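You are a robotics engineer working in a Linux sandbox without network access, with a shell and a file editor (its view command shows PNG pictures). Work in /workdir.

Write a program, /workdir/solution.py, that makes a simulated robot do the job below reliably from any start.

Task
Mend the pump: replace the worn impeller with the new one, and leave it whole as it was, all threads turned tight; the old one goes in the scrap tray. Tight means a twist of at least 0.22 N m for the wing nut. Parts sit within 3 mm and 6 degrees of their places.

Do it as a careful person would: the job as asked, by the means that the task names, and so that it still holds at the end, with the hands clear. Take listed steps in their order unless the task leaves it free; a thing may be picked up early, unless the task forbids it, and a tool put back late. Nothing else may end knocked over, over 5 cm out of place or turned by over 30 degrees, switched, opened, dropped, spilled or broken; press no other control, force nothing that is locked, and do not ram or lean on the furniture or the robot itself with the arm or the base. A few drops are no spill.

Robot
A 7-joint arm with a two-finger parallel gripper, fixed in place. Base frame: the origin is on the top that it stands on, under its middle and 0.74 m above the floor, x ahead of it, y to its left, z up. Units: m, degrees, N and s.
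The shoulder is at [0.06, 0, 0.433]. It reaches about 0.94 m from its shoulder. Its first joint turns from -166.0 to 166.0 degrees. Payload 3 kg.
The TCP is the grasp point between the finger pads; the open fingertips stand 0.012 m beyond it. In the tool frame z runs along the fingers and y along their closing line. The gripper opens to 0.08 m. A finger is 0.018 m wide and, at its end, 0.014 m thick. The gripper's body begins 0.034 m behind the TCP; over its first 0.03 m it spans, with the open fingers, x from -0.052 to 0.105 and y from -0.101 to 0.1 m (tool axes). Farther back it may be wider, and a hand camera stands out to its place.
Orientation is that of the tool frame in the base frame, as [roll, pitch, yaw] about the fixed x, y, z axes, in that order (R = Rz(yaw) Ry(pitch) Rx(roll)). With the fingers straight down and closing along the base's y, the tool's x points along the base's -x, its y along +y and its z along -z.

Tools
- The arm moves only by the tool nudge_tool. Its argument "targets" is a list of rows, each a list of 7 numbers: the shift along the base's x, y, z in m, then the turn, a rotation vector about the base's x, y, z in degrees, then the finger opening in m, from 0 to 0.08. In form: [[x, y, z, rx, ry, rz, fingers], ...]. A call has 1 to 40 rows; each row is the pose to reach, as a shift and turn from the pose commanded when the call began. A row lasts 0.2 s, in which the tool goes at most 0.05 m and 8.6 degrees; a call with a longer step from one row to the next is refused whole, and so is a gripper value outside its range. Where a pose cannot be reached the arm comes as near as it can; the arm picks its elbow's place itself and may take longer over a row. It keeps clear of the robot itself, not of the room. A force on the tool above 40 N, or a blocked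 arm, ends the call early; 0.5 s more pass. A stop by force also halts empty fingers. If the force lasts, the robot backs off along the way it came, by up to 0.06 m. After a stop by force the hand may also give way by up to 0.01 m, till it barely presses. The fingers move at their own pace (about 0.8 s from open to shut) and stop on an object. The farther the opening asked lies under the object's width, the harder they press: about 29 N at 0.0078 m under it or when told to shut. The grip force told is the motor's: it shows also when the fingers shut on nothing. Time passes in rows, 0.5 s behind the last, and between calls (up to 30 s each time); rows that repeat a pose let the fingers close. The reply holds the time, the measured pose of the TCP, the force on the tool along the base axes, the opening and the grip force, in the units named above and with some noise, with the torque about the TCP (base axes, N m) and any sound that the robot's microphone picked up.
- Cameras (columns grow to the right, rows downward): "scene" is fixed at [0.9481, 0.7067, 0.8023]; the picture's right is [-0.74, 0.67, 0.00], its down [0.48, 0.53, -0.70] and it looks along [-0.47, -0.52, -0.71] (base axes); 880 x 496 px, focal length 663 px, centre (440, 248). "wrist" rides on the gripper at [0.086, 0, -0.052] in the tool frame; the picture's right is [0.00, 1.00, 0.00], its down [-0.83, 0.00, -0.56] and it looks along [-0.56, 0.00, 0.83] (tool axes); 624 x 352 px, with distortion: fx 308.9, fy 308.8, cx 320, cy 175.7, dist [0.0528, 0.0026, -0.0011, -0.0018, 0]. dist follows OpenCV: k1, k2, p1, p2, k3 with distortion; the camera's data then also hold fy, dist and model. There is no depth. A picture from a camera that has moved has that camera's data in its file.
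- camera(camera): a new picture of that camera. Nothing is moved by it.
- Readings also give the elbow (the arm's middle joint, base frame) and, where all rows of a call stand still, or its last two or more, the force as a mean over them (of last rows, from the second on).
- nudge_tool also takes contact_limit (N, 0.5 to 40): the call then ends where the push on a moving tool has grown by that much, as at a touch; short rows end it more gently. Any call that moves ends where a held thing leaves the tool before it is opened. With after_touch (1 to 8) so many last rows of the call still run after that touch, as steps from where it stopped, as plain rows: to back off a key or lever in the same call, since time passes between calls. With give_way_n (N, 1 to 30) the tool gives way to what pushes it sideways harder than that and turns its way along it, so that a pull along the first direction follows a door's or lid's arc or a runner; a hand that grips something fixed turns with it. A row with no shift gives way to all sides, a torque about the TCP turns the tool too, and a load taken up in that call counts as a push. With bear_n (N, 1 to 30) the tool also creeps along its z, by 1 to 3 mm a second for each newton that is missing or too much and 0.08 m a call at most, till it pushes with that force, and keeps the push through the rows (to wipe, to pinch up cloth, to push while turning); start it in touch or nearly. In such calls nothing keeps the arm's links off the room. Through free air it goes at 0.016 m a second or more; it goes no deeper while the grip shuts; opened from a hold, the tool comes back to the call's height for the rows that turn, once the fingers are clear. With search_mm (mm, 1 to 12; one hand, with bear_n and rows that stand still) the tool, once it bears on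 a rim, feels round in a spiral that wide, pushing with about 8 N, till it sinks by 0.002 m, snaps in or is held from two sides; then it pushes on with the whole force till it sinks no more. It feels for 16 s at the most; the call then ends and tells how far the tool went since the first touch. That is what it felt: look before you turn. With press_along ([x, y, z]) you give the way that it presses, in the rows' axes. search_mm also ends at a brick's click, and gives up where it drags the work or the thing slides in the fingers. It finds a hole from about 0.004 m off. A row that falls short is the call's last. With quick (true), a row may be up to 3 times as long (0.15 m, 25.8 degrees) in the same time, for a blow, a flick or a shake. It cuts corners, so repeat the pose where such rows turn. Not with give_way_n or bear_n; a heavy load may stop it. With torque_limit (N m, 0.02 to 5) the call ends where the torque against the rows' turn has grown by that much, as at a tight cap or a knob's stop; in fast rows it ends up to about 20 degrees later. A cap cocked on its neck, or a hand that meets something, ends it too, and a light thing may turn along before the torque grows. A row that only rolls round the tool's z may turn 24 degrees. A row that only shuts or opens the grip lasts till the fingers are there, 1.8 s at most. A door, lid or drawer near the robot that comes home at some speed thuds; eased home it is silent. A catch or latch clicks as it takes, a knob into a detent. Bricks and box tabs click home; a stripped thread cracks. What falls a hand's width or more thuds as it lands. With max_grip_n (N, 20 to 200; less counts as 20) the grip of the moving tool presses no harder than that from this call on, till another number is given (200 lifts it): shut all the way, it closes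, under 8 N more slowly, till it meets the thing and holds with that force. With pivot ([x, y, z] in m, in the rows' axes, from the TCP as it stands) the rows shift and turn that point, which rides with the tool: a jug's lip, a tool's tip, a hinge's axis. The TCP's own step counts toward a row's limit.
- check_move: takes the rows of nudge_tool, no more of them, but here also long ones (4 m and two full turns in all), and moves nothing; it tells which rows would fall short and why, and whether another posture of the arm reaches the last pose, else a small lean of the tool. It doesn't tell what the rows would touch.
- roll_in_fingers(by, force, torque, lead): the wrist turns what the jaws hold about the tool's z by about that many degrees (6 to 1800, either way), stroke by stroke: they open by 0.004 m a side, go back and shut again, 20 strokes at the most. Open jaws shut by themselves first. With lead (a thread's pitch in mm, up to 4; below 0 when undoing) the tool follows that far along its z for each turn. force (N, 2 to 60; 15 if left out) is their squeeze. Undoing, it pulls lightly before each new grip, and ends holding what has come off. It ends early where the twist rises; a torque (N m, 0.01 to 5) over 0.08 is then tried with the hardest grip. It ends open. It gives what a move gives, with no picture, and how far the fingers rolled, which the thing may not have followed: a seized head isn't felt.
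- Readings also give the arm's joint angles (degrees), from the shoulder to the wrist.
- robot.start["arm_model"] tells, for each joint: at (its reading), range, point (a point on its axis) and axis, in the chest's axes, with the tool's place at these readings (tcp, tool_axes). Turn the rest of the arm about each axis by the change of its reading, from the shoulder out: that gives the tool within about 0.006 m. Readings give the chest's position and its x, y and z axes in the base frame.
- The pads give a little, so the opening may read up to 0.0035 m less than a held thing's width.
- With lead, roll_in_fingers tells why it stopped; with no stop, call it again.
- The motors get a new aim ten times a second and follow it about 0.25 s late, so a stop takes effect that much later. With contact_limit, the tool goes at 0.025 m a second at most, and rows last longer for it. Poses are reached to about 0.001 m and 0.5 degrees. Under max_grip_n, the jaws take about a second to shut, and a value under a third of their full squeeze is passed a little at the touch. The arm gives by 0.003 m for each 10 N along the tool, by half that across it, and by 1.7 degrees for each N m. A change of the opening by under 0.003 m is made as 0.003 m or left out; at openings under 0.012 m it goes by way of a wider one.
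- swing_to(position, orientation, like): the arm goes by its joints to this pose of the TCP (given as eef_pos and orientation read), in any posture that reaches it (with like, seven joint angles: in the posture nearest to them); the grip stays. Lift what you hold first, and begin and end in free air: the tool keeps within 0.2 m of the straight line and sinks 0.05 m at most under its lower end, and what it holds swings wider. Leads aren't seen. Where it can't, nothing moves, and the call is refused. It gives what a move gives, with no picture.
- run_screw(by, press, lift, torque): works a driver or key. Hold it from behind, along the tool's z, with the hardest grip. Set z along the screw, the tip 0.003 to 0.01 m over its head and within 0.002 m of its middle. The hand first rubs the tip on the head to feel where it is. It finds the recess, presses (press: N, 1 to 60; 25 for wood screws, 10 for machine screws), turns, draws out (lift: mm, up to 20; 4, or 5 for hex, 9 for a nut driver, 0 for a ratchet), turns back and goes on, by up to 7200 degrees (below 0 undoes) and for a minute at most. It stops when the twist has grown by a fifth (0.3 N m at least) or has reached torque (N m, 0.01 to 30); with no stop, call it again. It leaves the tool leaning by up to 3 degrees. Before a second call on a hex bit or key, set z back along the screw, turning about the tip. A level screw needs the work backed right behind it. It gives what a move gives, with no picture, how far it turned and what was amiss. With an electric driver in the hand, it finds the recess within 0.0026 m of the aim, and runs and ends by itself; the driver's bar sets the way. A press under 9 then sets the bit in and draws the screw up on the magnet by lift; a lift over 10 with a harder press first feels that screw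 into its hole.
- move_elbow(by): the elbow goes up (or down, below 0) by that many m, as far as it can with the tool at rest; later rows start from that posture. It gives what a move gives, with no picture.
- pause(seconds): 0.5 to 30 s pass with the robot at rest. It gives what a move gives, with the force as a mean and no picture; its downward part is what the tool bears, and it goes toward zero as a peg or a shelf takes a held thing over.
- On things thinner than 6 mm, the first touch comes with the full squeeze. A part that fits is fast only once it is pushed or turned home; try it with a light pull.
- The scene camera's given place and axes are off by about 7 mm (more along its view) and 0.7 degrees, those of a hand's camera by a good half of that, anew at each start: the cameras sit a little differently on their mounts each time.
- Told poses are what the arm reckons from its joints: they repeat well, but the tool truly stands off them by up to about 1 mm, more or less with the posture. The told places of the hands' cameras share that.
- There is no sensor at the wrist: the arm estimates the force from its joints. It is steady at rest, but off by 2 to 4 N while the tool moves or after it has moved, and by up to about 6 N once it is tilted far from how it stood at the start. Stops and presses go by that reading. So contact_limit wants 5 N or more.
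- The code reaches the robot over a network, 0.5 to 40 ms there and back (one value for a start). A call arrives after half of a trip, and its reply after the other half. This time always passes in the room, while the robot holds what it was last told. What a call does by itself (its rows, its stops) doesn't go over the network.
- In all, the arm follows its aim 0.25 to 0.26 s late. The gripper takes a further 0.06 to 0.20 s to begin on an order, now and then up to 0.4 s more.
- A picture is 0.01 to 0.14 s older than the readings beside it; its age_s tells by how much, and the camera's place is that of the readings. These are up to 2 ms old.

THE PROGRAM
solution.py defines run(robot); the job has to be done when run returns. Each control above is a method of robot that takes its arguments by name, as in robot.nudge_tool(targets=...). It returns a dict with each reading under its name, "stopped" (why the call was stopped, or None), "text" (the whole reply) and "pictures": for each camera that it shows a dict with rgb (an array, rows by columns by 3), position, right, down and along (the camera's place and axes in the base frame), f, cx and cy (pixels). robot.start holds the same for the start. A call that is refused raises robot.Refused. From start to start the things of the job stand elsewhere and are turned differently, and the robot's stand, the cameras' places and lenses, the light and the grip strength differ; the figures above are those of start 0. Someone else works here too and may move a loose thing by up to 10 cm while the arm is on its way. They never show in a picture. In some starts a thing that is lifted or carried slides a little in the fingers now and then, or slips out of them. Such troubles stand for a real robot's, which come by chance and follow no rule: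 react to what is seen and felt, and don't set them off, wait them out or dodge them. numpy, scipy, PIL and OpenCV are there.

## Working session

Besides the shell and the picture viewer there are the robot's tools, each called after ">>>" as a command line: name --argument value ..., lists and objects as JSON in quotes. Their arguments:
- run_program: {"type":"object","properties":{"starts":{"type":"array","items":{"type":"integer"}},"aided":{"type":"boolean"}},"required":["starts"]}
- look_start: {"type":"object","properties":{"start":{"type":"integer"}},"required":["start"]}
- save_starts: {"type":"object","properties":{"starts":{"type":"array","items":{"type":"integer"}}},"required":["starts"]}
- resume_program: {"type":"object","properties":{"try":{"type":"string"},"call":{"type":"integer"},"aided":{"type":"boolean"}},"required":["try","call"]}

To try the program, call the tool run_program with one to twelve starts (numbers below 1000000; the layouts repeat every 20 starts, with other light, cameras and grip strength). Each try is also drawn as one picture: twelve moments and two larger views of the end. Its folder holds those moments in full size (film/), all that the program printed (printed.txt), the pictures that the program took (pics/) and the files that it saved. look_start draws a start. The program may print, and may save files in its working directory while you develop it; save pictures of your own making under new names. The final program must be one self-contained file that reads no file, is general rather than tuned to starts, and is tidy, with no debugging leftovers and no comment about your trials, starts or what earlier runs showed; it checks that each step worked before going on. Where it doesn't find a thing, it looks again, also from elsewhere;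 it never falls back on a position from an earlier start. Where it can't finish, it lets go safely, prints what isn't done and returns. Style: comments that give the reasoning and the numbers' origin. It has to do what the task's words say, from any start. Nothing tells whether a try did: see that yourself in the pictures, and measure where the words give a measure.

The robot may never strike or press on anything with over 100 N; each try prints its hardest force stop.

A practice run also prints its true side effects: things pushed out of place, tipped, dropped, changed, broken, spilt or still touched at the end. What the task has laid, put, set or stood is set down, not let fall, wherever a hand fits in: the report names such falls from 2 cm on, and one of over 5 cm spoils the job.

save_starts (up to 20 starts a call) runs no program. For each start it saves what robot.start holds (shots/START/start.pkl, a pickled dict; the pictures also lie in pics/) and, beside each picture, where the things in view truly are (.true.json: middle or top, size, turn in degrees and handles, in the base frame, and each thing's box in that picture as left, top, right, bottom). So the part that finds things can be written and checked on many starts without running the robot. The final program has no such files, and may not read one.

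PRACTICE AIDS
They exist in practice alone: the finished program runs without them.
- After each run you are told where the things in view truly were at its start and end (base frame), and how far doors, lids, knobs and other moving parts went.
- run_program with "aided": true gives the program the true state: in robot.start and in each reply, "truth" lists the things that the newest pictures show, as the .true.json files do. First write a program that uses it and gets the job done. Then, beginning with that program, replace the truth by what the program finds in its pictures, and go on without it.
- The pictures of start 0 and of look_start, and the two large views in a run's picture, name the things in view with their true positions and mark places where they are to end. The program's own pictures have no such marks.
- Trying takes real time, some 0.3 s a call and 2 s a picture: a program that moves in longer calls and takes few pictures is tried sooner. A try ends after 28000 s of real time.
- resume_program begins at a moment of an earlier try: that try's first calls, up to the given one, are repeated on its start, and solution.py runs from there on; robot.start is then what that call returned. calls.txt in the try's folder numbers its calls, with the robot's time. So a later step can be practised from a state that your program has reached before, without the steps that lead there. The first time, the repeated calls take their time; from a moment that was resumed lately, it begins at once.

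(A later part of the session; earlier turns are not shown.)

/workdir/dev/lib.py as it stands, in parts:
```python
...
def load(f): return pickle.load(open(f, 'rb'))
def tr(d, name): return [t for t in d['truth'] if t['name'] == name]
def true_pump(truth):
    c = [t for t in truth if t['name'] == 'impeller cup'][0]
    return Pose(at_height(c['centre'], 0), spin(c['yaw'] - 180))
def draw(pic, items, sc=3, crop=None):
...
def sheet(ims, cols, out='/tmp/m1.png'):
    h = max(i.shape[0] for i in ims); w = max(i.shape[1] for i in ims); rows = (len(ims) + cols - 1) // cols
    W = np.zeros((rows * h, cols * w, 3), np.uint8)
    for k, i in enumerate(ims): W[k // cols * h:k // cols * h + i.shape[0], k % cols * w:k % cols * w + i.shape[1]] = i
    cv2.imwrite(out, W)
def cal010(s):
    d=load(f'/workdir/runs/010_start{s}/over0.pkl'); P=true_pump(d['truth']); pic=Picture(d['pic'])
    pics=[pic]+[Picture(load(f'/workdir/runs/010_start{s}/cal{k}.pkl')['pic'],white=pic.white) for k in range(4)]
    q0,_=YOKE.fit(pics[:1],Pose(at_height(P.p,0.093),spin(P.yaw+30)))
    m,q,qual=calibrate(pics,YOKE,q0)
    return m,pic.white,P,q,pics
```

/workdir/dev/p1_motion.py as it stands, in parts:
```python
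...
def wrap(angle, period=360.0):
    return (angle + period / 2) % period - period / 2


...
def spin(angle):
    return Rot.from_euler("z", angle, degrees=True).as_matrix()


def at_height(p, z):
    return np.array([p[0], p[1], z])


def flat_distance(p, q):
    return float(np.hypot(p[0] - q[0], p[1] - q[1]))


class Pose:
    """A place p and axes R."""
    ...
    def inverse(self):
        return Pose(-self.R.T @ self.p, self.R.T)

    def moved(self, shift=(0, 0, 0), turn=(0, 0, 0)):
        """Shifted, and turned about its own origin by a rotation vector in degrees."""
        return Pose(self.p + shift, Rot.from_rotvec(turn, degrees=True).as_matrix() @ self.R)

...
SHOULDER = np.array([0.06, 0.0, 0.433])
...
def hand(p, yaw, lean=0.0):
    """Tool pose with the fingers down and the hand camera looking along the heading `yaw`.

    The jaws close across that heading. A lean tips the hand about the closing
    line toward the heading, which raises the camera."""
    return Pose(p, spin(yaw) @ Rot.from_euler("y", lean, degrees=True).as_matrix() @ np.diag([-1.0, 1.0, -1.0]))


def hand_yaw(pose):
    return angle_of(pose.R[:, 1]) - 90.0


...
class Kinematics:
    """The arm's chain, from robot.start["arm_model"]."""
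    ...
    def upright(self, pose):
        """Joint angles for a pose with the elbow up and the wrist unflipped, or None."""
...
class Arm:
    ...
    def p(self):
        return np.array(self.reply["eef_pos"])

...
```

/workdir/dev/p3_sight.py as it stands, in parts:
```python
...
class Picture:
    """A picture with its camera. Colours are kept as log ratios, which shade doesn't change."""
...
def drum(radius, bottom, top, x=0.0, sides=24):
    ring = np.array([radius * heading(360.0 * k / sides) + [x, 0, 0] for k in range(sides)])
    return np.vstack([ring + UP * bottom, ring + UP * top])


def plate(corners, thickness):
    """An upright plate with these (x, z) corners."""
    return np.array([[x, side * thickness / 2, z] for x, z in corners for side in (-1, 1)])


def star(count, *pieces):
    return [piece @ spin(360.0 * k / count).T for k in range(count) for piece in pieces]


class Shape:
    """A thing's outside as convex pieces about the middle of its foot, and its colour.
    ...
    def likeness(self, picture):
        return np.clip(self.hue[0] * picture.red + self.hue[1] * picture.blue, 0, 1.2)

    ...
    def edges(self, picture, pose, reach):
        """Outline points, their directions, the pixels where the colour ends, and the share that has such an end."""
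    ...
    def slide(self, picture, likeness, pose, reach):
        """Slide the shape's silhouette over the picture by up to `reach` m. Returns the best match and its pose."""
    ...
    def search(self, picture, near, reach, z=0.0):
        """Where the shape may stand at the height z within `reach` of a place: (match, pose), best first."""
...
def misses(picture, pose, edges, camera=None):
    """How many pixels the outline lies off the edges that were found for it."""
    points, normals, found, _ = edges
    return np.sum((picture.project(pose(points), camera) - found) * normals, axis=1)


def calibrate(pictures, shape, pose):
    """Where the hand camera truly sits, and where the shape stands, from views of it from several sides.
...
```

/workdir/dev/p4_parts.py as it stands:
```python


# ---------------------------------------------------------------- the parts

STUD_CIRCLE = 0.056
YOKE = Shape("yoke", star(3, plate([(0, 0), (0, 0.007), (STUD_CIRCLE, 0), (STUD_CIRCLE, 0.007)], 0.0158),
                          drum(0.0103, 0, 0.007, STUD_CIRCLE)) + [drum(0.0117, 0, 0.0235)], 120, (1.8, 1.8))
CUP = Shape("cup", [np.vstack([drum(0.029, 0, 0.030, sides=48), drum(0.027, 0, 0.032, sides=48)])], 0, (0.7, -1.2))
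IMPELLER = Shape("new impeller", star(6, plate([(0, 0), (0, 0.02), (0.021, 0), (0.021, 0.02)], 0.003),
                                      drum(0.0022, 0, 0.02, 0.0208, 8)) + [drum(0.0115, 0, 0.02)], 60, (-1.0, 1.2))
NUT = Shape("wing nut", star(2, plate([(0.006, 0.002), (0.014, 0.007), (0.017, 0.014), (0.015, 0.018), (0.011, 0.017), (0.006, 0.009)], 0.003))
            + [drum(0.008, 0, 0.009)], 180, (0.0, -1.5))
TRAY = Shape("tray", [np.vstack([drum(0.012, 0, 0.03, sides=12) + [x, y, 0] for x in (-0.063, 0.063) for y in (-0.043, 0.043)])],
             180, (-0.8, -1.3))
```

View /tmp/m1.png

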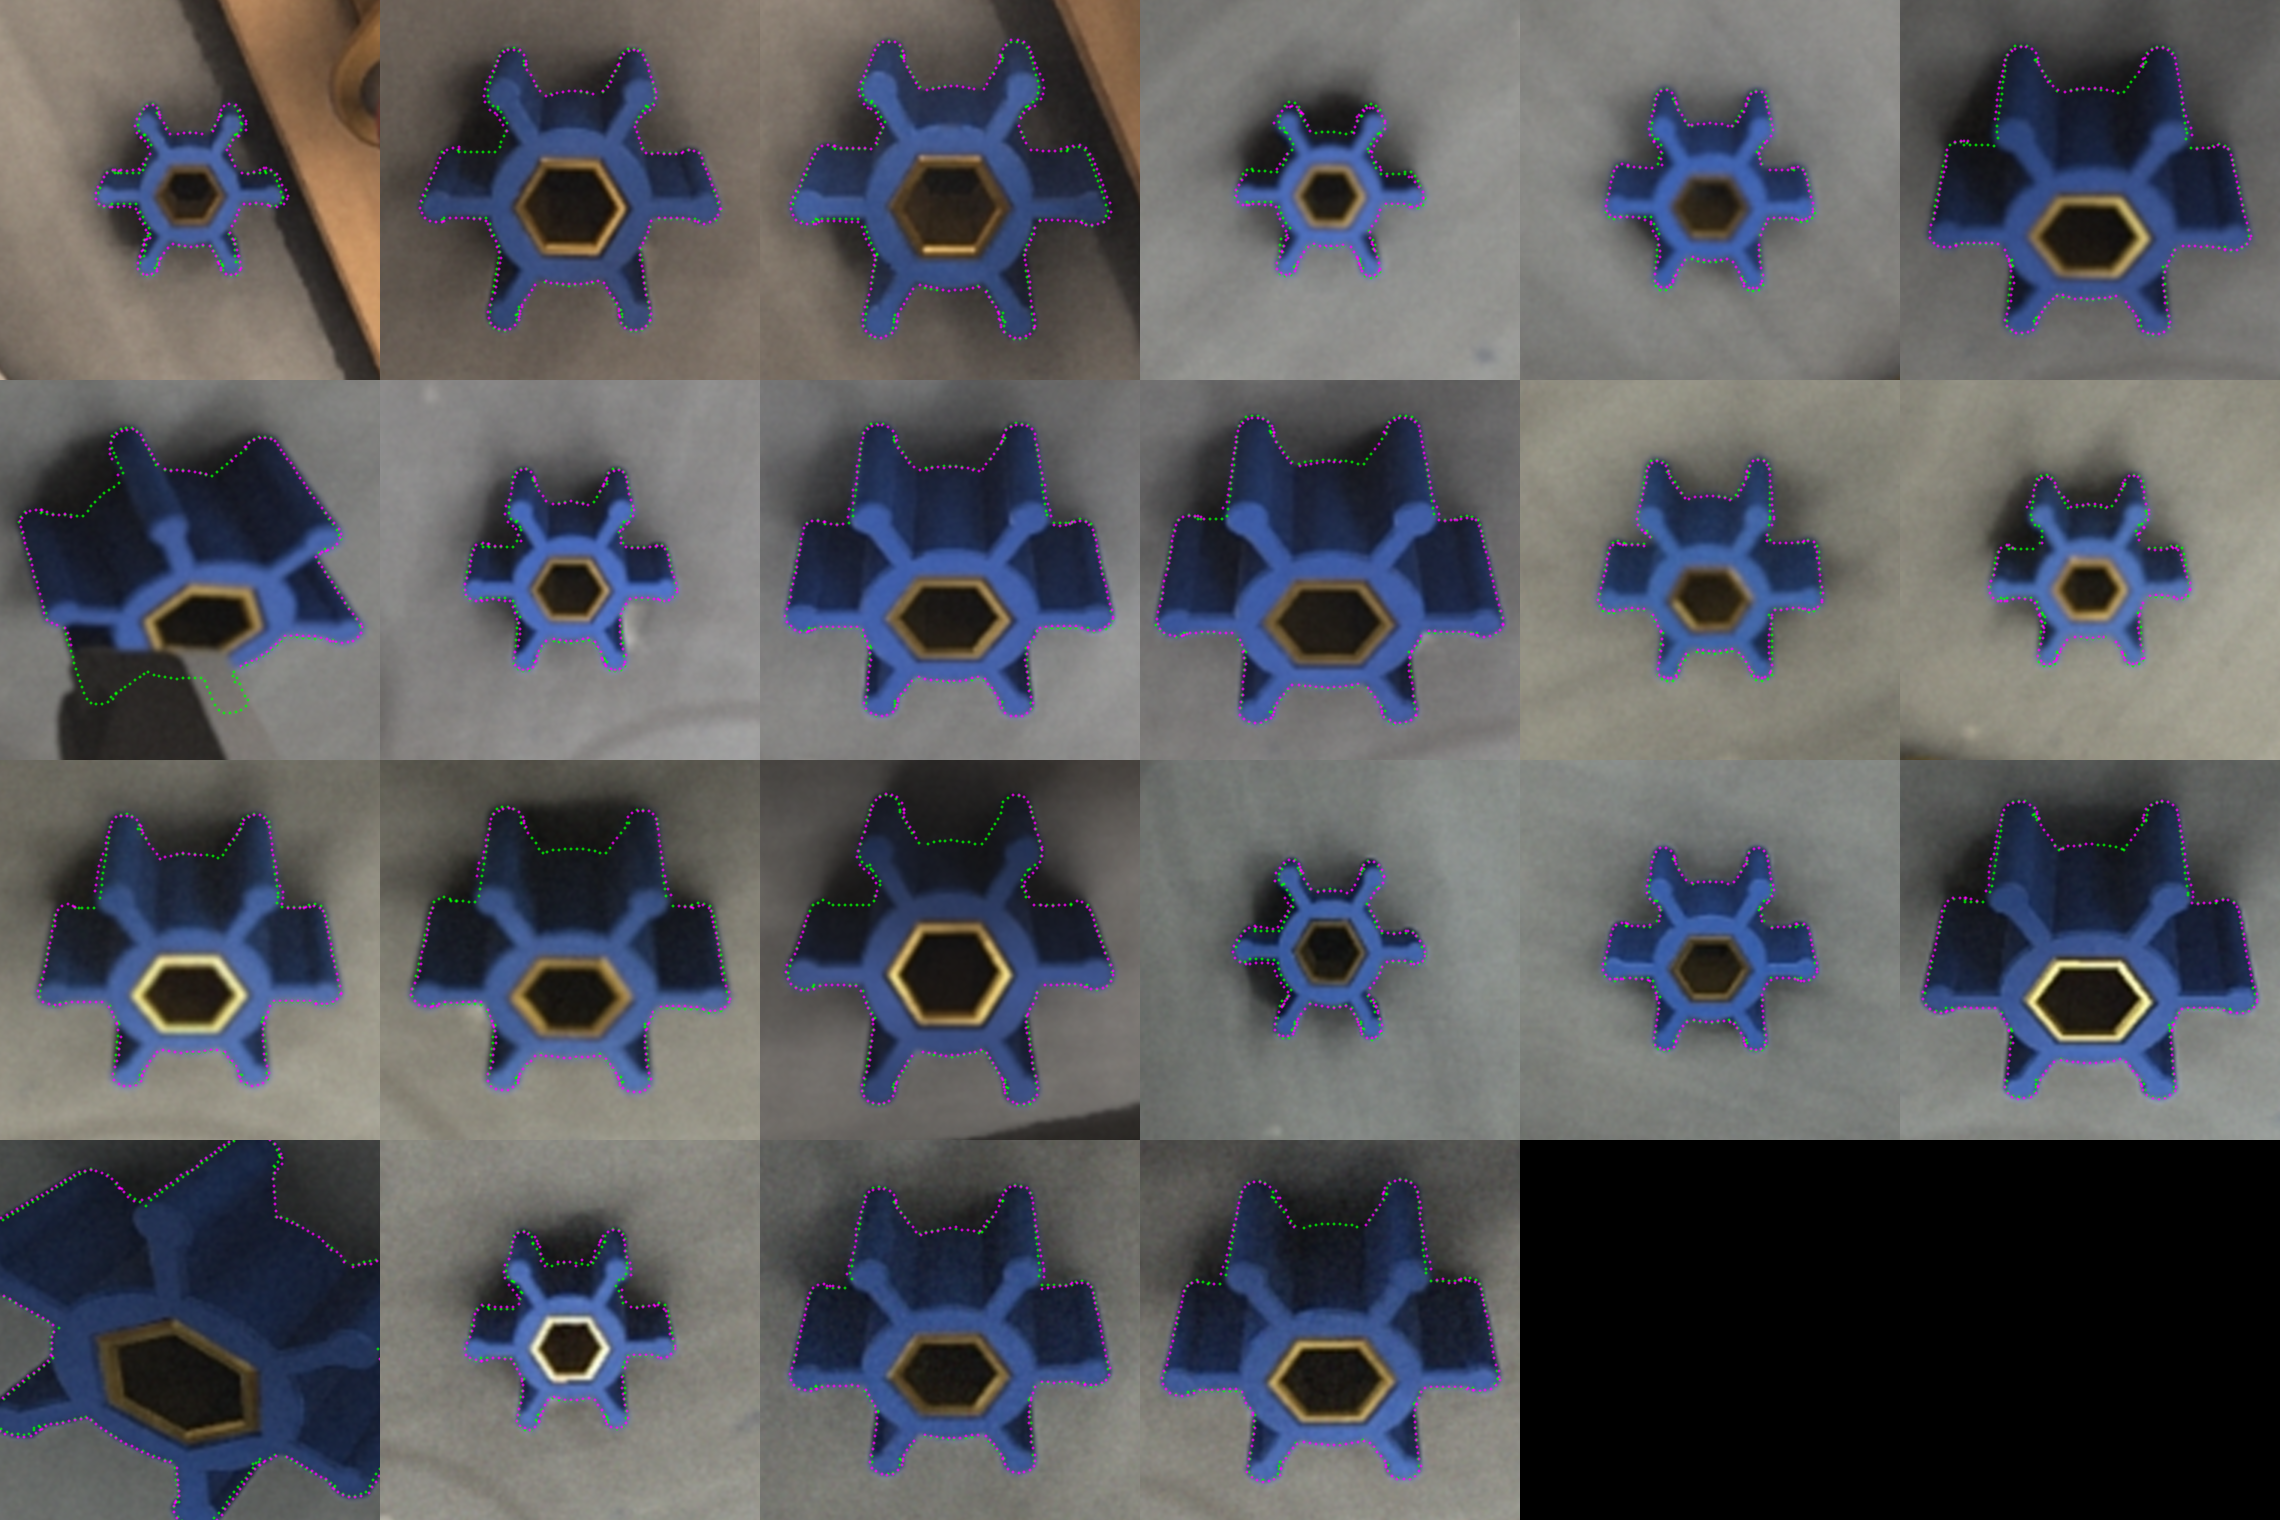

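```bash
cd /workdir; python3 - <<'EOF'
s=open('dev/p4_parts.py').read()
s=s.replace('drum(0.0022, 0, 0.02, 0.0208, 8)) + [drum(0.0115, 0, 0.02)]','drum(0.0023, 0, 0.02, 0.0207, 8)) + [drum(0.0126, 0, 0.02)]')
open('dev/p4_parts.py','w').write(s)
EOF
cat > /tmp/t4.py <<'EOF'
exec(open('/workdir/dev/lib.py').read())
ds=[load(f'runs/002_start1/p{k}.pkl') for k in range(6)]
P=true_pump(ds[0]['truth']); w=Picture(load('runs/004_start1/parked0.pkl')['pic']).white
pics=[Picture(d['pic'],white=w) for d in ds]
m,q,qual=calibrate(pics,YOKE,Pose(at_height(P.p,0.093),spin(P.yaw+30))); print(m.p,q.p-P.p,qual)
items=[]
for f in ['004_start1/'+n for n in 'parked0 parked1 parked2 y3 w2'.split()]:
    d=load(f'runs/{f}.pkl'); pic=Picture(d['pic'],m,w)
    for t in tr(d,'wing nut'):
        hits=NUT.search(pic,t['centre'],0.02)
        if not hits: continue
        pose,qual=NUT.fit([pic],hits[0][1]); items.append([f,pic,pose,t,hits[0][0],d])
def nut(v):
    return Shape("wing nut", star(2, plate([(0.006,v[3]),(v[4],v[5]),(0.017,v[6]),(v[7],0.018),(v[8],v[9]),(0.006,v[10])], v[2])) + [drum(v[0], 0, v[1])], 180, (0.0, -1.5))
dims=np.array([0.008,0.009,0.003,0.002,0.014,0.007,0.014,0.015,0.011,0.017,0.009])
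for it in range(6):
    def cost(d):
        Y=nut(d); c=0
        for f,p,pose,*_ in items:
            e=Y.edges(p,pose,4); c+=np.mean(np.minimum(misses(p,pose,e)**2,4))*e[3]+4*(1-e[3]) if len(e[0]) else 0
        return c
    for k in range(len(dims)):
        g=[-0.0008,-0.0004,0,0.0004,0.0008]; c=[cost(dims+np.eye(len(dims))[k]*a) for a in g]; pp=np.polyfit(g,c,2)
        dims[k]+=np.clip(-pp[1]/2/pp[0],-.0008,.0008) if pp[0]>0 else g[int(np.argmin(c))]
    print((dims*1000).round(1),cost(dims)); Y=nut(dims)
    for i in items: i[2],qual=Y.fit([i[1]],i[2]); i.append(qual)
for f,p,pose,t,sc,d,*q in items:
    H=Pose(d['p'],d['R']); e=(pose.p-at_height(t['centre'],0))@spin(hand_yaw(H))
    print(f,'%.2f %.2f'%(sc,q[-1]),(e[:2]*1000).round(1),round(wrap(pose.yaw-t['yaw'],180),1))
ims=[draw(i[1],[(Y,i[2])],4,400) for i in items]
for f,sh in (('c4',CUP),('y3',YOKE),('c0',YOKE)):
    d=load(f'runs/004_start1/{f}.pkl'); pic=Picture(d['pic'],m,w); t=tr(d,'impeller cup' if sh is CUP else 'clamp yoke')[0]
    hits=sh.search(pic,t['centre'],0.05); pose,qual=sh.fit([pic],hits[0][1]); print(f,hits[0][0],qual,pose.p.round(4),pose.yaw,t)
    ims.append(draw(pic,[(sh,pose)],1 if f=='y3' else 2,400))
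sheet(ims,5)
EOF
time python3 /tmp/t4.py
```

```text
[-0.0018879  -0.00024354 -0.00257353] [ 0.00018015 -0.00018829  0.093     ] 0.6984536082474226
[ 7.4  8.2  2.8  1.2 14.8  6.8 13.2 15.2 10.8 17.   8.9] 9.728452210526422
[ 7.6  8.3  2.8  0.9 14.7  6.5 12.4 15.2 10.6 17.2  8.3] 5.062367648877114
[ 7.6  8.4  2.8  0.1 14.5  5.7 12.7 15.2 10.5 17.3  8.3] 4.432283272596011
[ 7.6  8.4  2.8 -0.7 14.1  5.3 12.4 15.3 10.5 17.4  8.3] 3.4838085097244074
[ 7.6  8.5  2.7 -0.8 13.9  5.1 12.2 15.4 10.5 17.5  8.3] 3.3738699300830284
[ 7.5  8.6  2.7 -0.8 13.7  4.9 12.3 15.4 10.5 17.5  8.4] 3.2655686747600194
004_start1/parked0 0.86 0.92 [0.7 0.2] -0.5
004_start1/parked1 0.87 1.00 [ 1.  -0.5] -0.4
004_start1/parked1 0.87 0.92 [ 0.5 -0. ] -0.1
004_start1/parked2 0.66 0.97 [ 0.9 -1.1] -0.7
004_start1/parked2 0.88 1.00 [ 0.3 -0.6] -0.4
004_start1/parked2 0.88 0.98 [0.4 0.1] 0.3
004_start1/y3 0.90 0.98 [1.  1.7] 0.2
004_start1/w2 0.87 1.00 [ 1.9 -1.9] -1.5
004_start1/w2 0.89 1.00 [ 3.3 -2.4] -0.6
c4 0.825887143611908 0.51440329218107 [0.3203 0.0093 0.    ] 0.0 {'name': 'impeller cup', 'centre': [0.32, 0.009, 0.016], 'size': [0.058, 0.058, 0.032], 'yaw': 150.0, 'tilt': 0, 'foot_top_z': [0.0, 0.032]}
y3 0.9250954985618591 0.857451403887689 [ 0.6614 -0.0495  0.    ] 30.15896703924331 {'name': 'clamp yoke', 'centre': [0.661, -0.063, 0.012], 'size': [0.117, 0.105, 0.024], 'yaw': -180.0, 'tilt': 0, 'foot_top_z': [0.0, 0.024]}
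c0 0.93816077709198 1.0 [ 0.6644 -0.0504  0.    ] 30.051587154715346 {'name': 'clamp yoke', 'centre': [0.661, -0.063, 0.012], 'size': [0.117, 0.105, 0.024], 'yaw': -180.0, 'tilt': 0, 'foot_top_z': [0.0, 0.024]}
real	0m7.384s
user	0m7.470s
sys	0m0.265s
```

View /tmp/m1.png

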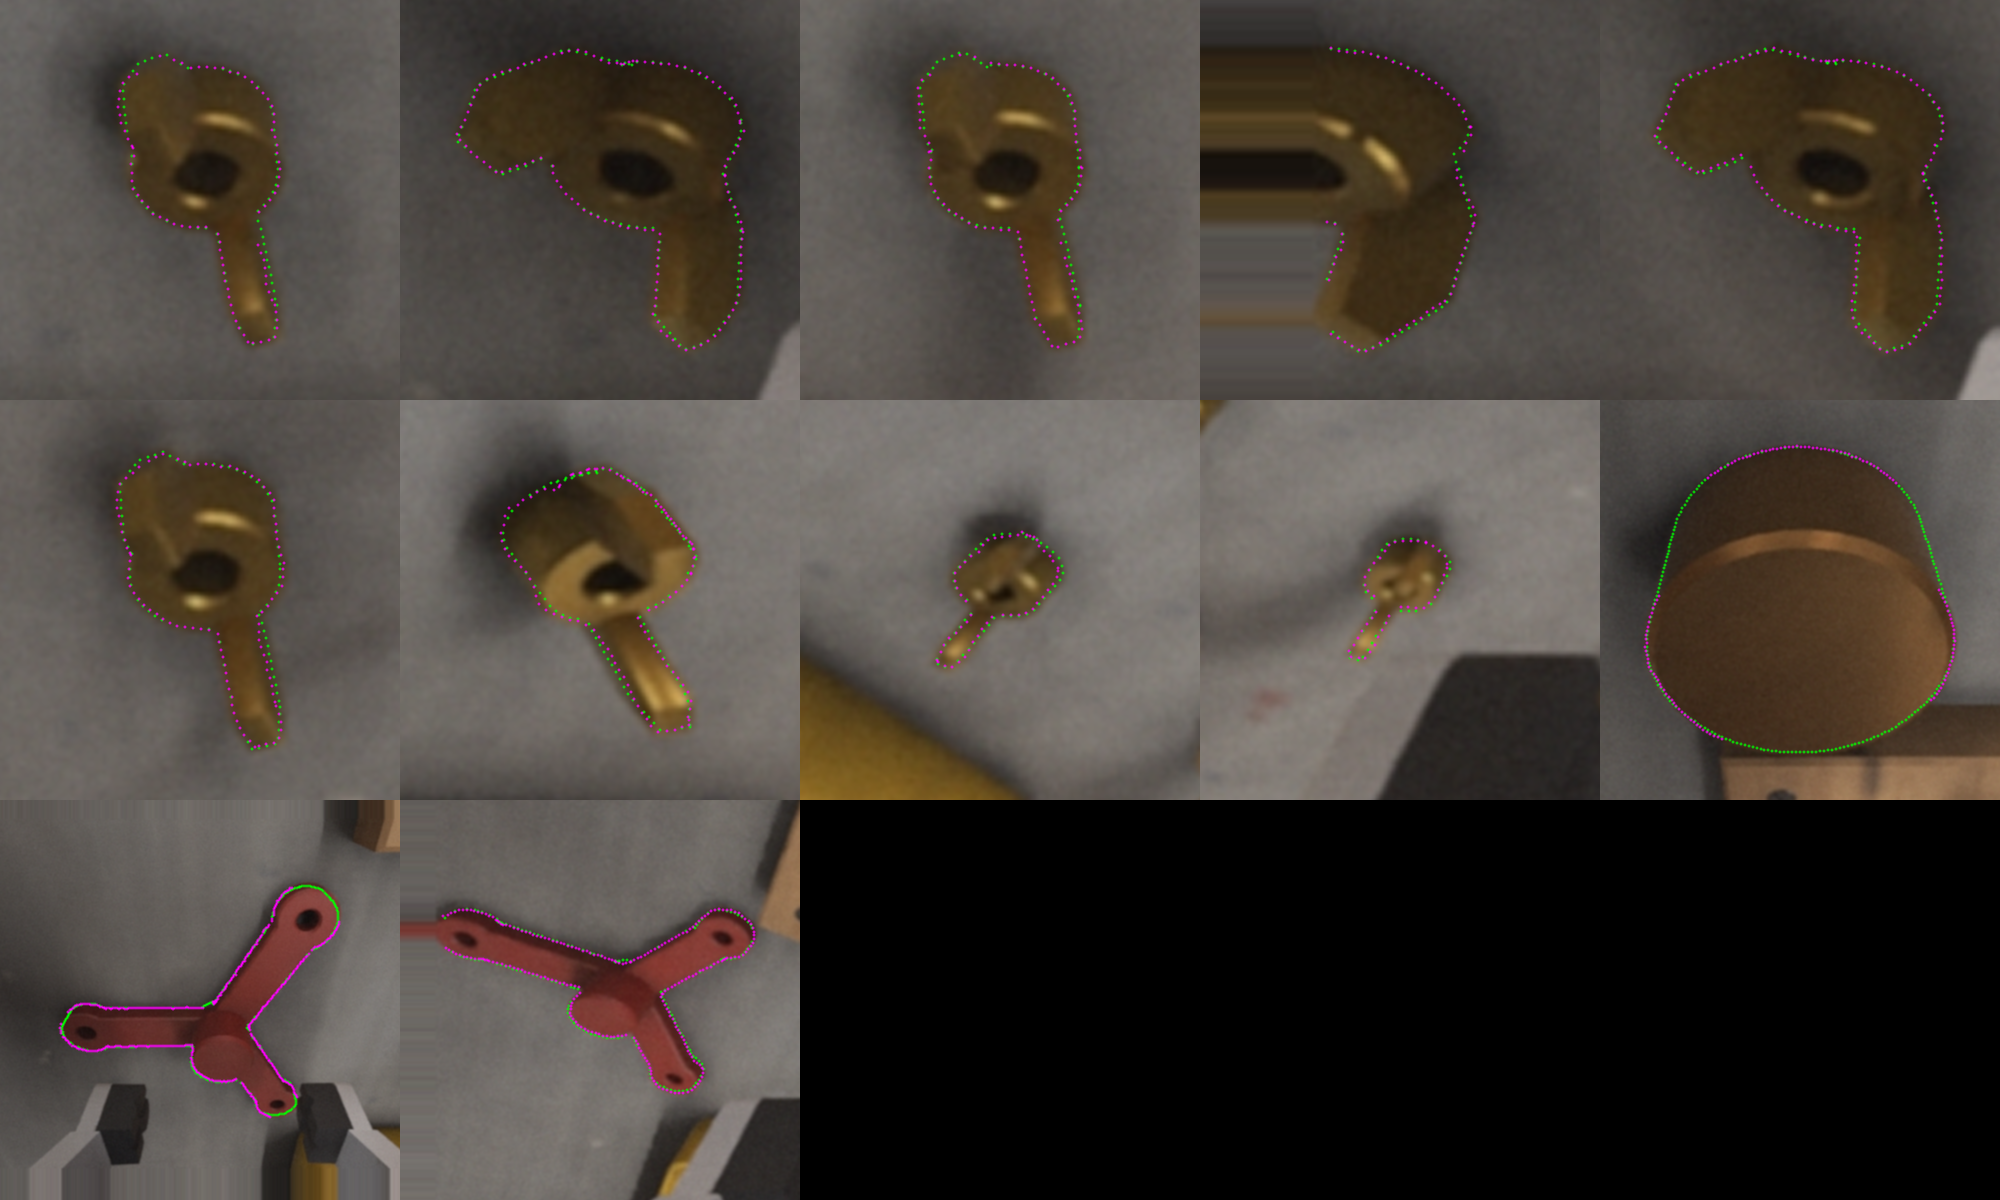

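```bash
cd /workdir; python3 - <<'EOF'
s=open('dev/p4_parts.py').read()
s=s.replace('''plate([(0.006, 0.002), (0.014, 0.007), (0.017, 0.014), (0.015, 0.018), (0.011, 0.017), (0.006, 0.009)], 0.003))
            + [drum(0.008, 0, 0.009)]''','''plate([(0.006, 0), (0.0137, 0.005), (0.017, 0.0123), (0.0154, 0.018), (0.0105, 0.0175),
                                       (0.006, 0.0085)], 0.0028)) + [drum(0.0076, 0, 0.0086)]''')
open('dev/p4_parts.py','w').write(s)
EOF
cat > /tmp/t5.py <<'EOF'
exec(open('/workdir/dev/lib.py').read())
def bundle(groups,extra):
    # groups: (shape, pose, pics)
    play=np.r_[0.003,0.003,0.006,0.4,0.4,0.4,extra,np.tile([0.01,0.01,3.],len(groups))]
    x=np.zeros(len(play)); L=[[p.lens.copy() for p in g[2]] for g in groups]
    def setup(x):
        v=x*play; m=Pose(np.zeros(3)).moved(v[:3],v[3:6]); out=[]
        for k,(sh,pose,pics) in enumerate(groups):
            a=v[9+3*k:12+3*k]; q=pose.moved([a[0],a[1],v[7] if pose.p[2]>0.05 else v[8]],[0,0,a[2]])
            for p,l in zip(pics,L[k]):
                p.camera=p.told@m; p.lens=l.copy(); p.lens[0,0]*=1+v[6]; p.lens[1,1]*=1+v[6]; out.append((p,sh,q))
        return out
    for reach in (14,8,4,2,2):
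        E=[sh.edges(p,q,reach) for p,sh,q in setup(x)]
        r=least_squares(lambda x: np.concatenate([misses(p,q,e) for (p,sh,q),e in zip(setup(x),E)]+[x]),x,loss='cauchy',f_scale=reach/4,max_nfev=10); x=r.x
    out=setup(x); v=x*play
    for k,g in enumerate(groups):
        for p,l in zip(g[2],L[k]): p.lens=l
    return v,r.cost/len(r.fun),np.mean([e[3] for e in E])
for s in (0,5,6,11,15,18,19):
    m,w,P,q,pics=cal010(s)
    groups=[(YOKE,q,pics)]
    for k in (1,2):
        fs=[f'runs/010_start{s}/{n}.pkl' for n in (f'left{k-1}',f'far{k}_0')]
        if not all(os.path.exists(f) for f in fs): continue
        ds=[load(f) for f in fs]; ts=[tr(d,'new impeller')[0] for d in ds]
        if ts[0]['centre']!=ts[1]['centre']: continue
        groups.append((IMPELLER,Pose(at_height(ts[0]['centre'],0),spin(ts[0]['yaw'])),[Picture(d['pic'],m,w) for d in ds]))
    for extra in ([0,0,0],[0.02,0,0],[0,0.003,0.003],[0.02,0.003,0.003]):
        v,c,qq=bundle(groups,extra)
        print(s,(v[:3]*1000).round(1),v[3:6].round(2),'f %.4f'%v[6],'z',(v[7:9]*1000).round(1),'cost %.4f %.3f'%(c,qq),'yaw',round(wrap(q.yaw+v[11]-P.yaw-30,120),2))
EOF
time python3 /tmp/t5.py
```

```text
0 [ 0.3 -0.3 -6.2] [-0.51  0.42 -0.45] f 0.0000 z [-0. -0.] cost 0.0879 0.824 yaw 0.34
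0 [ 0.3 -0.3 -6.1] [-0.52  0.43 -0.47] f -0.0007 z [-0. -0.] cost 0.0882 0.823 yaw 0.36
0 [ 0.3 -0.6 -5.5] [-0.54  0.44 -0.55] f 0.0000 z [-0.4 -1.2] cost 0.0866 0.824 yaw 0.44
0 [ 0.3 -0.7 -3.8] [-0.56  0.44 -0.55] f -0.0101 z [-0.4 -1.3] cost 0.0861 0.824 yaw 0.44
5 [-2.2  0.3 -3.2] [-0.55  0.08 -0.79] f -0.0000 z [0. 0.] cost 0.1030 0.801 yaw 0.61
5 [-2.2  0.4 -4.4] [-0.53  0.09 -0.8 ] f 0.0080 z [-0. -0.] cost 0.1035 0.799 yaw 0.61
5 [-2.2  0.  -2.6] [-0.58  0.1  -0.88] f 0.0000 z [-0.4 -0.9] cost 0.1028 0.805 yaw 0.69
5 [-2.2  0.  -2.6] [-0.58  0.1  -0.86] f 0.0003 z [-0.4 -0.9] cost 0.1025 0.804 yaw 0.66
6 [-1.8 -3.9 -0.2] [ 0.05 -0.02 -0.04] f 0.0000 z [0. 0.] cost 0.0823 0.853 yaw -0.01
6 [-1.8 -3.9 -0.2] [ 0.06 -0.03 -0.04] f 0.0001 z [-0.  0.] cost 0.0824 0.853 yaw -0.02
6 [-1.8 -3.9  0.2] [ 0.04 -0.02 -0.03] f 0.0000 z [-0.  -0.6] cost 0.0814 0.852 yaw -0.02
6 [-1.8 -3.9  1.2] [ 0.04 -0.03 -0.03] f -0.0060 z [-0.  -0.7] cost 0.0812 0.853 yaw -0.03
11 [  0.4  -3.8 -12.2] [-0.09 -0.01 -0.19] f -0.0000 z [-0.  0.] cost 0.0965 0.799 yaw -0.16
11 [  0.4  -3.7 -12.7] [-0.08 -0.01 -0.21] f 0.0032 z [-0.  0.] cost 0.0959 0.797 yaw -0.15
11 [  0.4  -3.9 -12. ] [-0.1  -0.01 -0.21] f 0.0000 z [-0.2 -0.1] cost 0.0957 0.798 yaw -0.15
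11 [  0.4  -3.9 -13. ] [-0.08 -0.01 -0.19] f 0.0063 z [-0.3 -0.1] cost 0.0964 0.798 yaw -0.17
15 [ -0.4   0.7 -11.2] [-0.41 -0.05 -0.81] f -0.0000 z [-0. -0.] cost 0.0931 0.748 yaw 0.72
15 [-0.4  0.7 -9.6] [-0.41 -0.06 -0.93] f -0.0088 z [-0.  0.] cost 0.0928 0.749 yaw 0.85
15 [ -0.4   0.5 -10.9] [-0.44 -0.06 -1.16] f 0.0000 z [-0.4  0. ] cost 0.0915 0.747 yaw 1.08
15 [-0.3  0.4 -9.3] [-0.45 -0.06 -1.28] f -0.0087 z [-0.4  0. ] cost 0.0914 0.747 yaw 1.2
18 [ 0.3 -5.7  1.1] [-0.26  0.01 -0.72] f 0.0000 z [ 0. -0.] cost 0.0911 0.836 yaw 0.42
18 [ 0.3 -5.7  0.2] [-0.27  0.01 -0.71] f 0.0060 z [0. 0.] cost 0.0906 0.834 yaw 0.41
18 [ 0.2 -5.8  1.4] [-0.29  0.03 -0.76] f -0.0000 z [-0.1 -0.6] cost 0.0909 0.837 yaw 0.47
18 [ 0.2 -5.8  1.2] [-0.28  0.03 -0.76] f 0.0013 z [-0.1 -0.5] cost 0.0902 0.836 yaw 0.46
19 [ 3.   0.5 -4.2] [ 0.12 -0.06  0.21] f 0.0000 z [ 0. -0.] cost 0.0892 0.849 yaw 0.03
19 [ 3.   0.6 -4.4] [ 0.13 -0.06  0.21] f 0.0016 z [-0.  0.] cost 0.0890 0.849 yaw 0.03
19 [ 3.   0.6 -3.8] [ 0.13 -0.04  0.06] f -0.0000 z [ 0.2 -0.6] cost 0.0880 0.850 yaw 0.18
19 [ 3.   0.6 -3.2] [ 0.11 -0.04  0.07] f -0.0039 z [ 0.3 -0.6] cost 0.0871 0.850 yaw 0.17
real	0m12.898s
user	0m25.219s
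sys	0m0.120s
```

```bash
cd /workdir; cat >> dev/p4_parts.py <<'EOF'
BOARD = Shape("board", [np.array([[x, y, z] for x in (-0.1, 0.1) for y in (-0.07, 0.07) for z in (0, 0.015)])], 180, (1.5, -1.5))
EOF
cat > /tmp/t6.py <<'EOF'
exec(open('/workdir/dev/lib.py').read())
import time
for s in range(20):
    st=load(f'shots/{s}/start.pkl'); truth=json.load(open(f'shots/{s}/pics/000_scene.true.json'))['things']; P=true_pump(truth)
    pic=Picture(st['pictures']['scene']); t=time.time()
    out=[]
    hits=YOKE.search(pic,SHOULDER,0.75,0.093); t1=time.time()-t
    bl=BOARD.likeness(pic)
    for sc,q in hits[:3]:
        b=[BOARD.slide(pic,bl,Pose(at_height(q.p,0),spin(q.yaw-30+120*k)),0.01) for k in range(3)]
        k=int(np.argmax([x[0] for x in b]))
        out.append('%.2f/%.2f/%.2f e%3d y%3d'%(sc,b[k][0],sorted(x[0] for x in b)[1],flat_distance(q.p,P.p)*1000,wrap(q.yaw-30+120*k-P.yaw)))
    t=time.time(); th=TRAY.search(pic,P.p,0.5); t2=time.time()-t
    ih=IMPELLER.search(pic,P.p,0.45); ti=[x for x in truth if x['name']=='new impeller']
    print(s,'start',P.inverse()(st['eef_pos']).round(2),'%.1f %.1fs'%(t1,t2),' | '.join(out))
    print('      tray',['%.2f e%d'%(sc,flat_distance(q.p,P([.33,-.02,0]))*1000) for sc,q in th[:3]],'imp',P.inverse()(ti[0]['centre']).round(3)[:2] if ti else None,['%.2f e%d'%(sc,flat_distance(q.p,ti[0]['centre'])*1000 if ti else -1) for sc,q in ih[:3]])
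EOF
time python3 /tmp/t6.py
```

```text
0 start [-0.25  0.24  0.32] 0.3 0.6s 0.82/0.80/0.60 e 10 y  0 | 0.40/0.15/0.13 e264 y-18
      tray ['0.90 e7'] imp [ 0.013 -0.106] ['0.82 e7']
1 start [ 0.   -0.12  0.35] 0.4 0.3s 0.81/0.83/0.63 e 22 y  0 | 0.42/0.16/0.15 e269 y102
      tray ['0.89 e17'] imp [-0.236  0.049] ['0.86 e31']
2 start [-0.17  0.27  0.31] 0.3 0.4s 0.82/0.76/0.58 e 16 y  0 | 0.44/-0.04/-0.08 e214 y 90
      tray ['0.89 e17'] imp [-0.197  0.132] ['0.90 e19']
3 start [ 0.04 -0.24  0.31] 0.6 0.5s 0.82/0.76/0.61 e 15 y  0 | 0.44/0.14/0.13 e278 y-102
      tray ['0.89 e19', '0.47 e346'] imp [ 0.054 -0.196] ['0.87 e13']
4 start [-0.08  0.04  0.29] 0.4 0.4s 0.82/0.81/0.62 e 16 y  0
      tray ['0.89 e17'] imp [-0.161  0.031] ['0.84 e20']
5 start [-0.02  0.25  0.33] 0.6 0.3s 0.81/0.75/0.57 e 13 y  0 | 0.47/0.05/-0.01 e242 y150
      tray ['0.91 e31', '0.45 e291'] imp [-0.203 -0.045] ['0.85 e12']
6 start [0.01 0.03 0.38] 0.3 0.4s 0.79/0.83/0.63 e  6 y  3
      tray ['0.90 e6'] imp [-0.068 -0.139] ['0.77 e6']
7 start [ 0.05 -0.13  0.38] 0.3 0.3s 0.83/0.72/0.56 e  8 y  3 | 0.49/0.09/0.02 e229 y141 | 0.40/0.00/-0.05 e477 y 93
      tray ['0.90 e10', '0.49 e311'] imp [-0.016  0.136] ['0.87 e7']
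8 start [ 0.05 -0.23  0.35] 0.5 0.6s 0.83/0.64/0.55 e 11 y  0 | 0.52/-0.02/-0.04 e765 y-30 | 0.46/0.00/0.00 e765 y-180
      tray ['0.81 e5', '0.43 e362'] imp [-0.213  0.049] ['0.66 e21']
9 start [-0.27  0.18  0.39] 0.4 0.4s 0.82/0.79/0.61 e  7 y -3 | 0.41/0.03/0.01 e252 y 87
      tray ['0.89 e15'] imp [ 0.045 -0.137] ['0.88 e14']
10 start [-0.16  0.18  0.38] 0.4 0.6s 0.83/0.79/0.61 e  0 y  0 | 0.43/0.08/0.07 e229 y-132 | 0.42/-0.06/-0.06 e839 y-126
      tray ['0.90 e4', '0.49 e296'] imp [-0.033  0.134] ['0.85 e1']
11 start [-0.13  0.08  0.36] 0.6 0.5s 0.82/0.77/0.58 e 24 y  0 | 0.64/0.21/0.19 e901 y120 | 0.43/0.36/0.26 e922 y-138
      tray ['0.89 e15'] imp [-0.286  0.099] ['0.87 e26', '0.69 e537']
12 start [-0.02 -0.38  0.3 ] 0.6 0.4s 0.79/0.79/0.62 e  5 y -3 | 0.40/0.09/0.01 e177 y135
      tray ['0.90 e2'] imp [-0.047 -0.129] ['0.84 e3']
13 start [0.01 0.07 0.33] 0.5 0.4s 0.83/0.71/0.59 e 12 y  0 | 0.57/-0.03/-0.05 e882 y-36
      tray ['0.82 e15'] imp [-0.132  0.131] ['0.77 e17']
14 start [-0.04  0.23  0.33] 0.4 0.2s 0.82/0.83/0.65 e 19 y  0 | 0.60/0.34/0.31 e807 y -6 | 0.40/0.46/0.42 e846 y-24
      tray ['0.91 e20'] imp [ 0.178 -0.101] ['0.84 e21']
15 start [0.05 0.   0.37] 0.4 0.3s 0.81/0.74/0.59 e 28 y  0 | 0.44/0.26/0.22 e249 y-102
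      tray ['0.83 e41'] imp [-0.25  -0.006] ['0.85 e23']
16 start [0.07 0.06 0.3 ] 0.5 0.5s 0.80/0.85/0.65 e 10 y  0 | 0.41/0.20/0.17 e278 y-138
      tray ['0.89 e5'] imp [ 0.054 -0.147] ['0.82 e10']
17 start [-0.15 -0.28  0.32] 0.3 0.3s 0.81/0.81/0.61 e  8 y -3 | 0.44/0.14/0.00 e217 y129
      tray ['0.87 e11', '0.43 e306'] imp [-0.163 -0.156] ['0.82 e10']
18 start [0.02 0.12 0.36] 0.6 0.3s 0.81/0.71/0.56 e  3 y  0 | 0.68/0.26/0.24 e1061 y102 | 0.58/0.33/0.29 e897 y-174
      tray ['0.89 e6'] imp [-0.195 -0.063] ['0.85 e6']
19 start [ 0.04 -0.19  0.31] 0.3 0.2s 0.81/0.83/0.65 e  6 y  0 | 0.43/0.34/0.31 e273 y132
      tray ['0.90 e13'] imp [-0.193  0.117] ['0.83 e5', '0.71 e635']
real	0m18.701s
user	0m18.689s
sys	0m0.124s
```

```bash
cd /workdir; cat > /tmp/t7.py <<'EOF'
exec(open('/workdir/dev/lib.py').read())
st=load('shots/0/start.pkl'); K=Kinematics(st); print(st['arm_model']['range'])
for z in (0.014,0.09,0.16,0.2,0.33):
    for lean in (0,20,34):
        print(z,lean,[ (lambda q: None if q is None else (int(q[3]),int(q[5])))(K.upright(hand([0.06+r,0,z],0,lean))) for r in (0.2,0.25,0.3,0.35,0.4,0.5,0.6,0.65,0.7,0.75,0.8)])
EOF
python3 /tmp/t7.py; grep -n "stopped\|mean" runs/009_start1/printed.txt | head -5; head -c 1500 runs/009_start1/printed.txt; head -5 runs/009_start1/calls.txt | cut -c1-300
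```

```text
[[-164.0, 164.0], [-99.0, 99.0], [-164.0, 164.0], [6.0, 174.0], [-164.0, 164.0], [-33.0, 179.0], [-209.0, 119.0]]
0.014 0 [None, None, (158, -21), (151, -13), (144, -6), (127, 6), (106, 19), (93, 27), (78, 35), (56, 46), None]
0.014 20 [(163, -3), (157, 4), (149, 11), (141, 18), (133, 25), (113, 37), (88, 52), (70, 60), (39, 76), None, None]
0.014 34 [(156, 18), (148, 26), (140, 32), (131, 39), (122, 45), (100, 59), (68, 75), None, None, None, None]
0.09 0 [None, None, (167, -10), (159, -4), (151, 2), (133, 13), (112, 25), (100, 31), (85, 38), (67, 48), None]
0.09 20 [None, (164, 15), (156, 21), (147, 27), (138, 32), (118, 43), (94, 56), (78, 64), (54, 75), None, None]
0.09 34 [(163, 29), (155, 35), (146, 41), (137, 46), (127, 52), (105, 63), (76, 78), (50, 90), None, None, None]
0.16 0 [None, None, None, (163, 8), (155, 12), (136, 21), (115, 31), (103, 37), (89, 43), (71, 51), (39, 66)]
0.16 20 [None, (168, 30), (159, 33), (150, 37), (141, 41), (121, 50), (96, 61), (81, 68), (59, 78), None, None]
0.16 34 [(167, 43), (158, 47), (150, 51), (140, 55), (130, 59), (108, 70), (79, 83), (56, 93), None, None, None]
0.2 0 [None, None, None, (165, 16), (156, 19), (137, 26), (116, 35), (104, 40), (90, 46), (72, 54), (42, 68)]
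0.2 20 [None, (169, 39), (160, 41), (151, 44), (142, 47), (121, 55), (97, 65), (81, 72), (60, 81), None, None]
0.2 34 [(168, 52), (159, 54), (150, 57), (141, 60), (131, 64), (109, 73), (80, 86), (58, 96), None, None, None]
0.33 0 [None, None, (169, 47), (161, 44), (153, 43), (134, 45), (114, 50), (101, 54), (87, 60), (69, 67), (27, 85)]
0.33 20 [None, (164, 69), (156, 67), (147, 66), (138, 67), (118, 71), (93, 79), (77, 85), (54, 95), None, None]
0.33 34 [(163, 82), (155, 80), (147, 79), (137, 80), (128, 82), (106, 88), (76, 99), (51, 110), None, None, None]
11:rif [431.6, 98.1, 122.1] yaw -21.6 F [0.71, 0.67, -1.38] Tz 0.05 w 12.2 fingers rolled: 11.0 strokes: 2 stopped: the twist at the wrist rose to the torque asked for
grip [479.9, 14.2, 114.3] yaw -22.2 F [-0.32, -1.46, 0.7] Tz 0.1 w 14.1
38.3 -0.01
[(-33.7, 0.19, 0.0143), (-38.0, 0.23, 0.0143), (-41.8, 0.25, 0.0145), (-45.6, 0.08, 0.0145), (-49.6, 0.26, 0.0147), (-53.5, 0.34, 0.0147), (-57.4, 0.42, 0.0147), (-61.3, 0.31, 0.0147), (-65.1, 0.35, 0.0149), (-69.1, 0.48, 0.0149), (-73.1, 0.63, 0.0149)]
[139.0, -180.0, -180.0]
grip [529.5, 97.9, 123.8] yaw 0.1 F [-0.24, -1.04, 3.45] Tz 0.02 w 2.9
38.0 -0.01
[(-3.3, 0.12, 0.0029), (-7.2, 0.18, 0.0029), (-9.1, 0.16, 0.0029), (-11.3, 0.09, 0.0029), (-13.0, 0.15, 0.0029), (-15.1, 0.32, 0.0029), (-17.1, 0.33, 0.0029), (-18.7, 0.43, 0.0029), (-21.0, 0.36, 0.0032), (-23.9, 0.39, 0.0029), (-26.6, 0.41, 0.0032), (-29.8, 0.52, 0.0032)]
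[139.0, 151.0, -180.0]
grip [431.5, 98.1, 122.2] yaw 0.0 F [0.35, -0.9, 0.04] Tz -0.21 w 5.3
37.9 -0.2
rif [431.6, 98.1, 122.1] yaw -21.6 F [0.71, 0.67, -1.38] Tz 0.05 w 12.2 fingers rolled: 11.0 strokes: 2 stopped: the twist at the wrist rose to the torque asked for
[]
[139.0, 151.0, 163.0]
1 1.9 s nudge_tool
2 3.0 s nudge_tool
3 4.2 s nudge_tool
4 5.1 s nudge_tool
5 5.8 s nudge_tool
```

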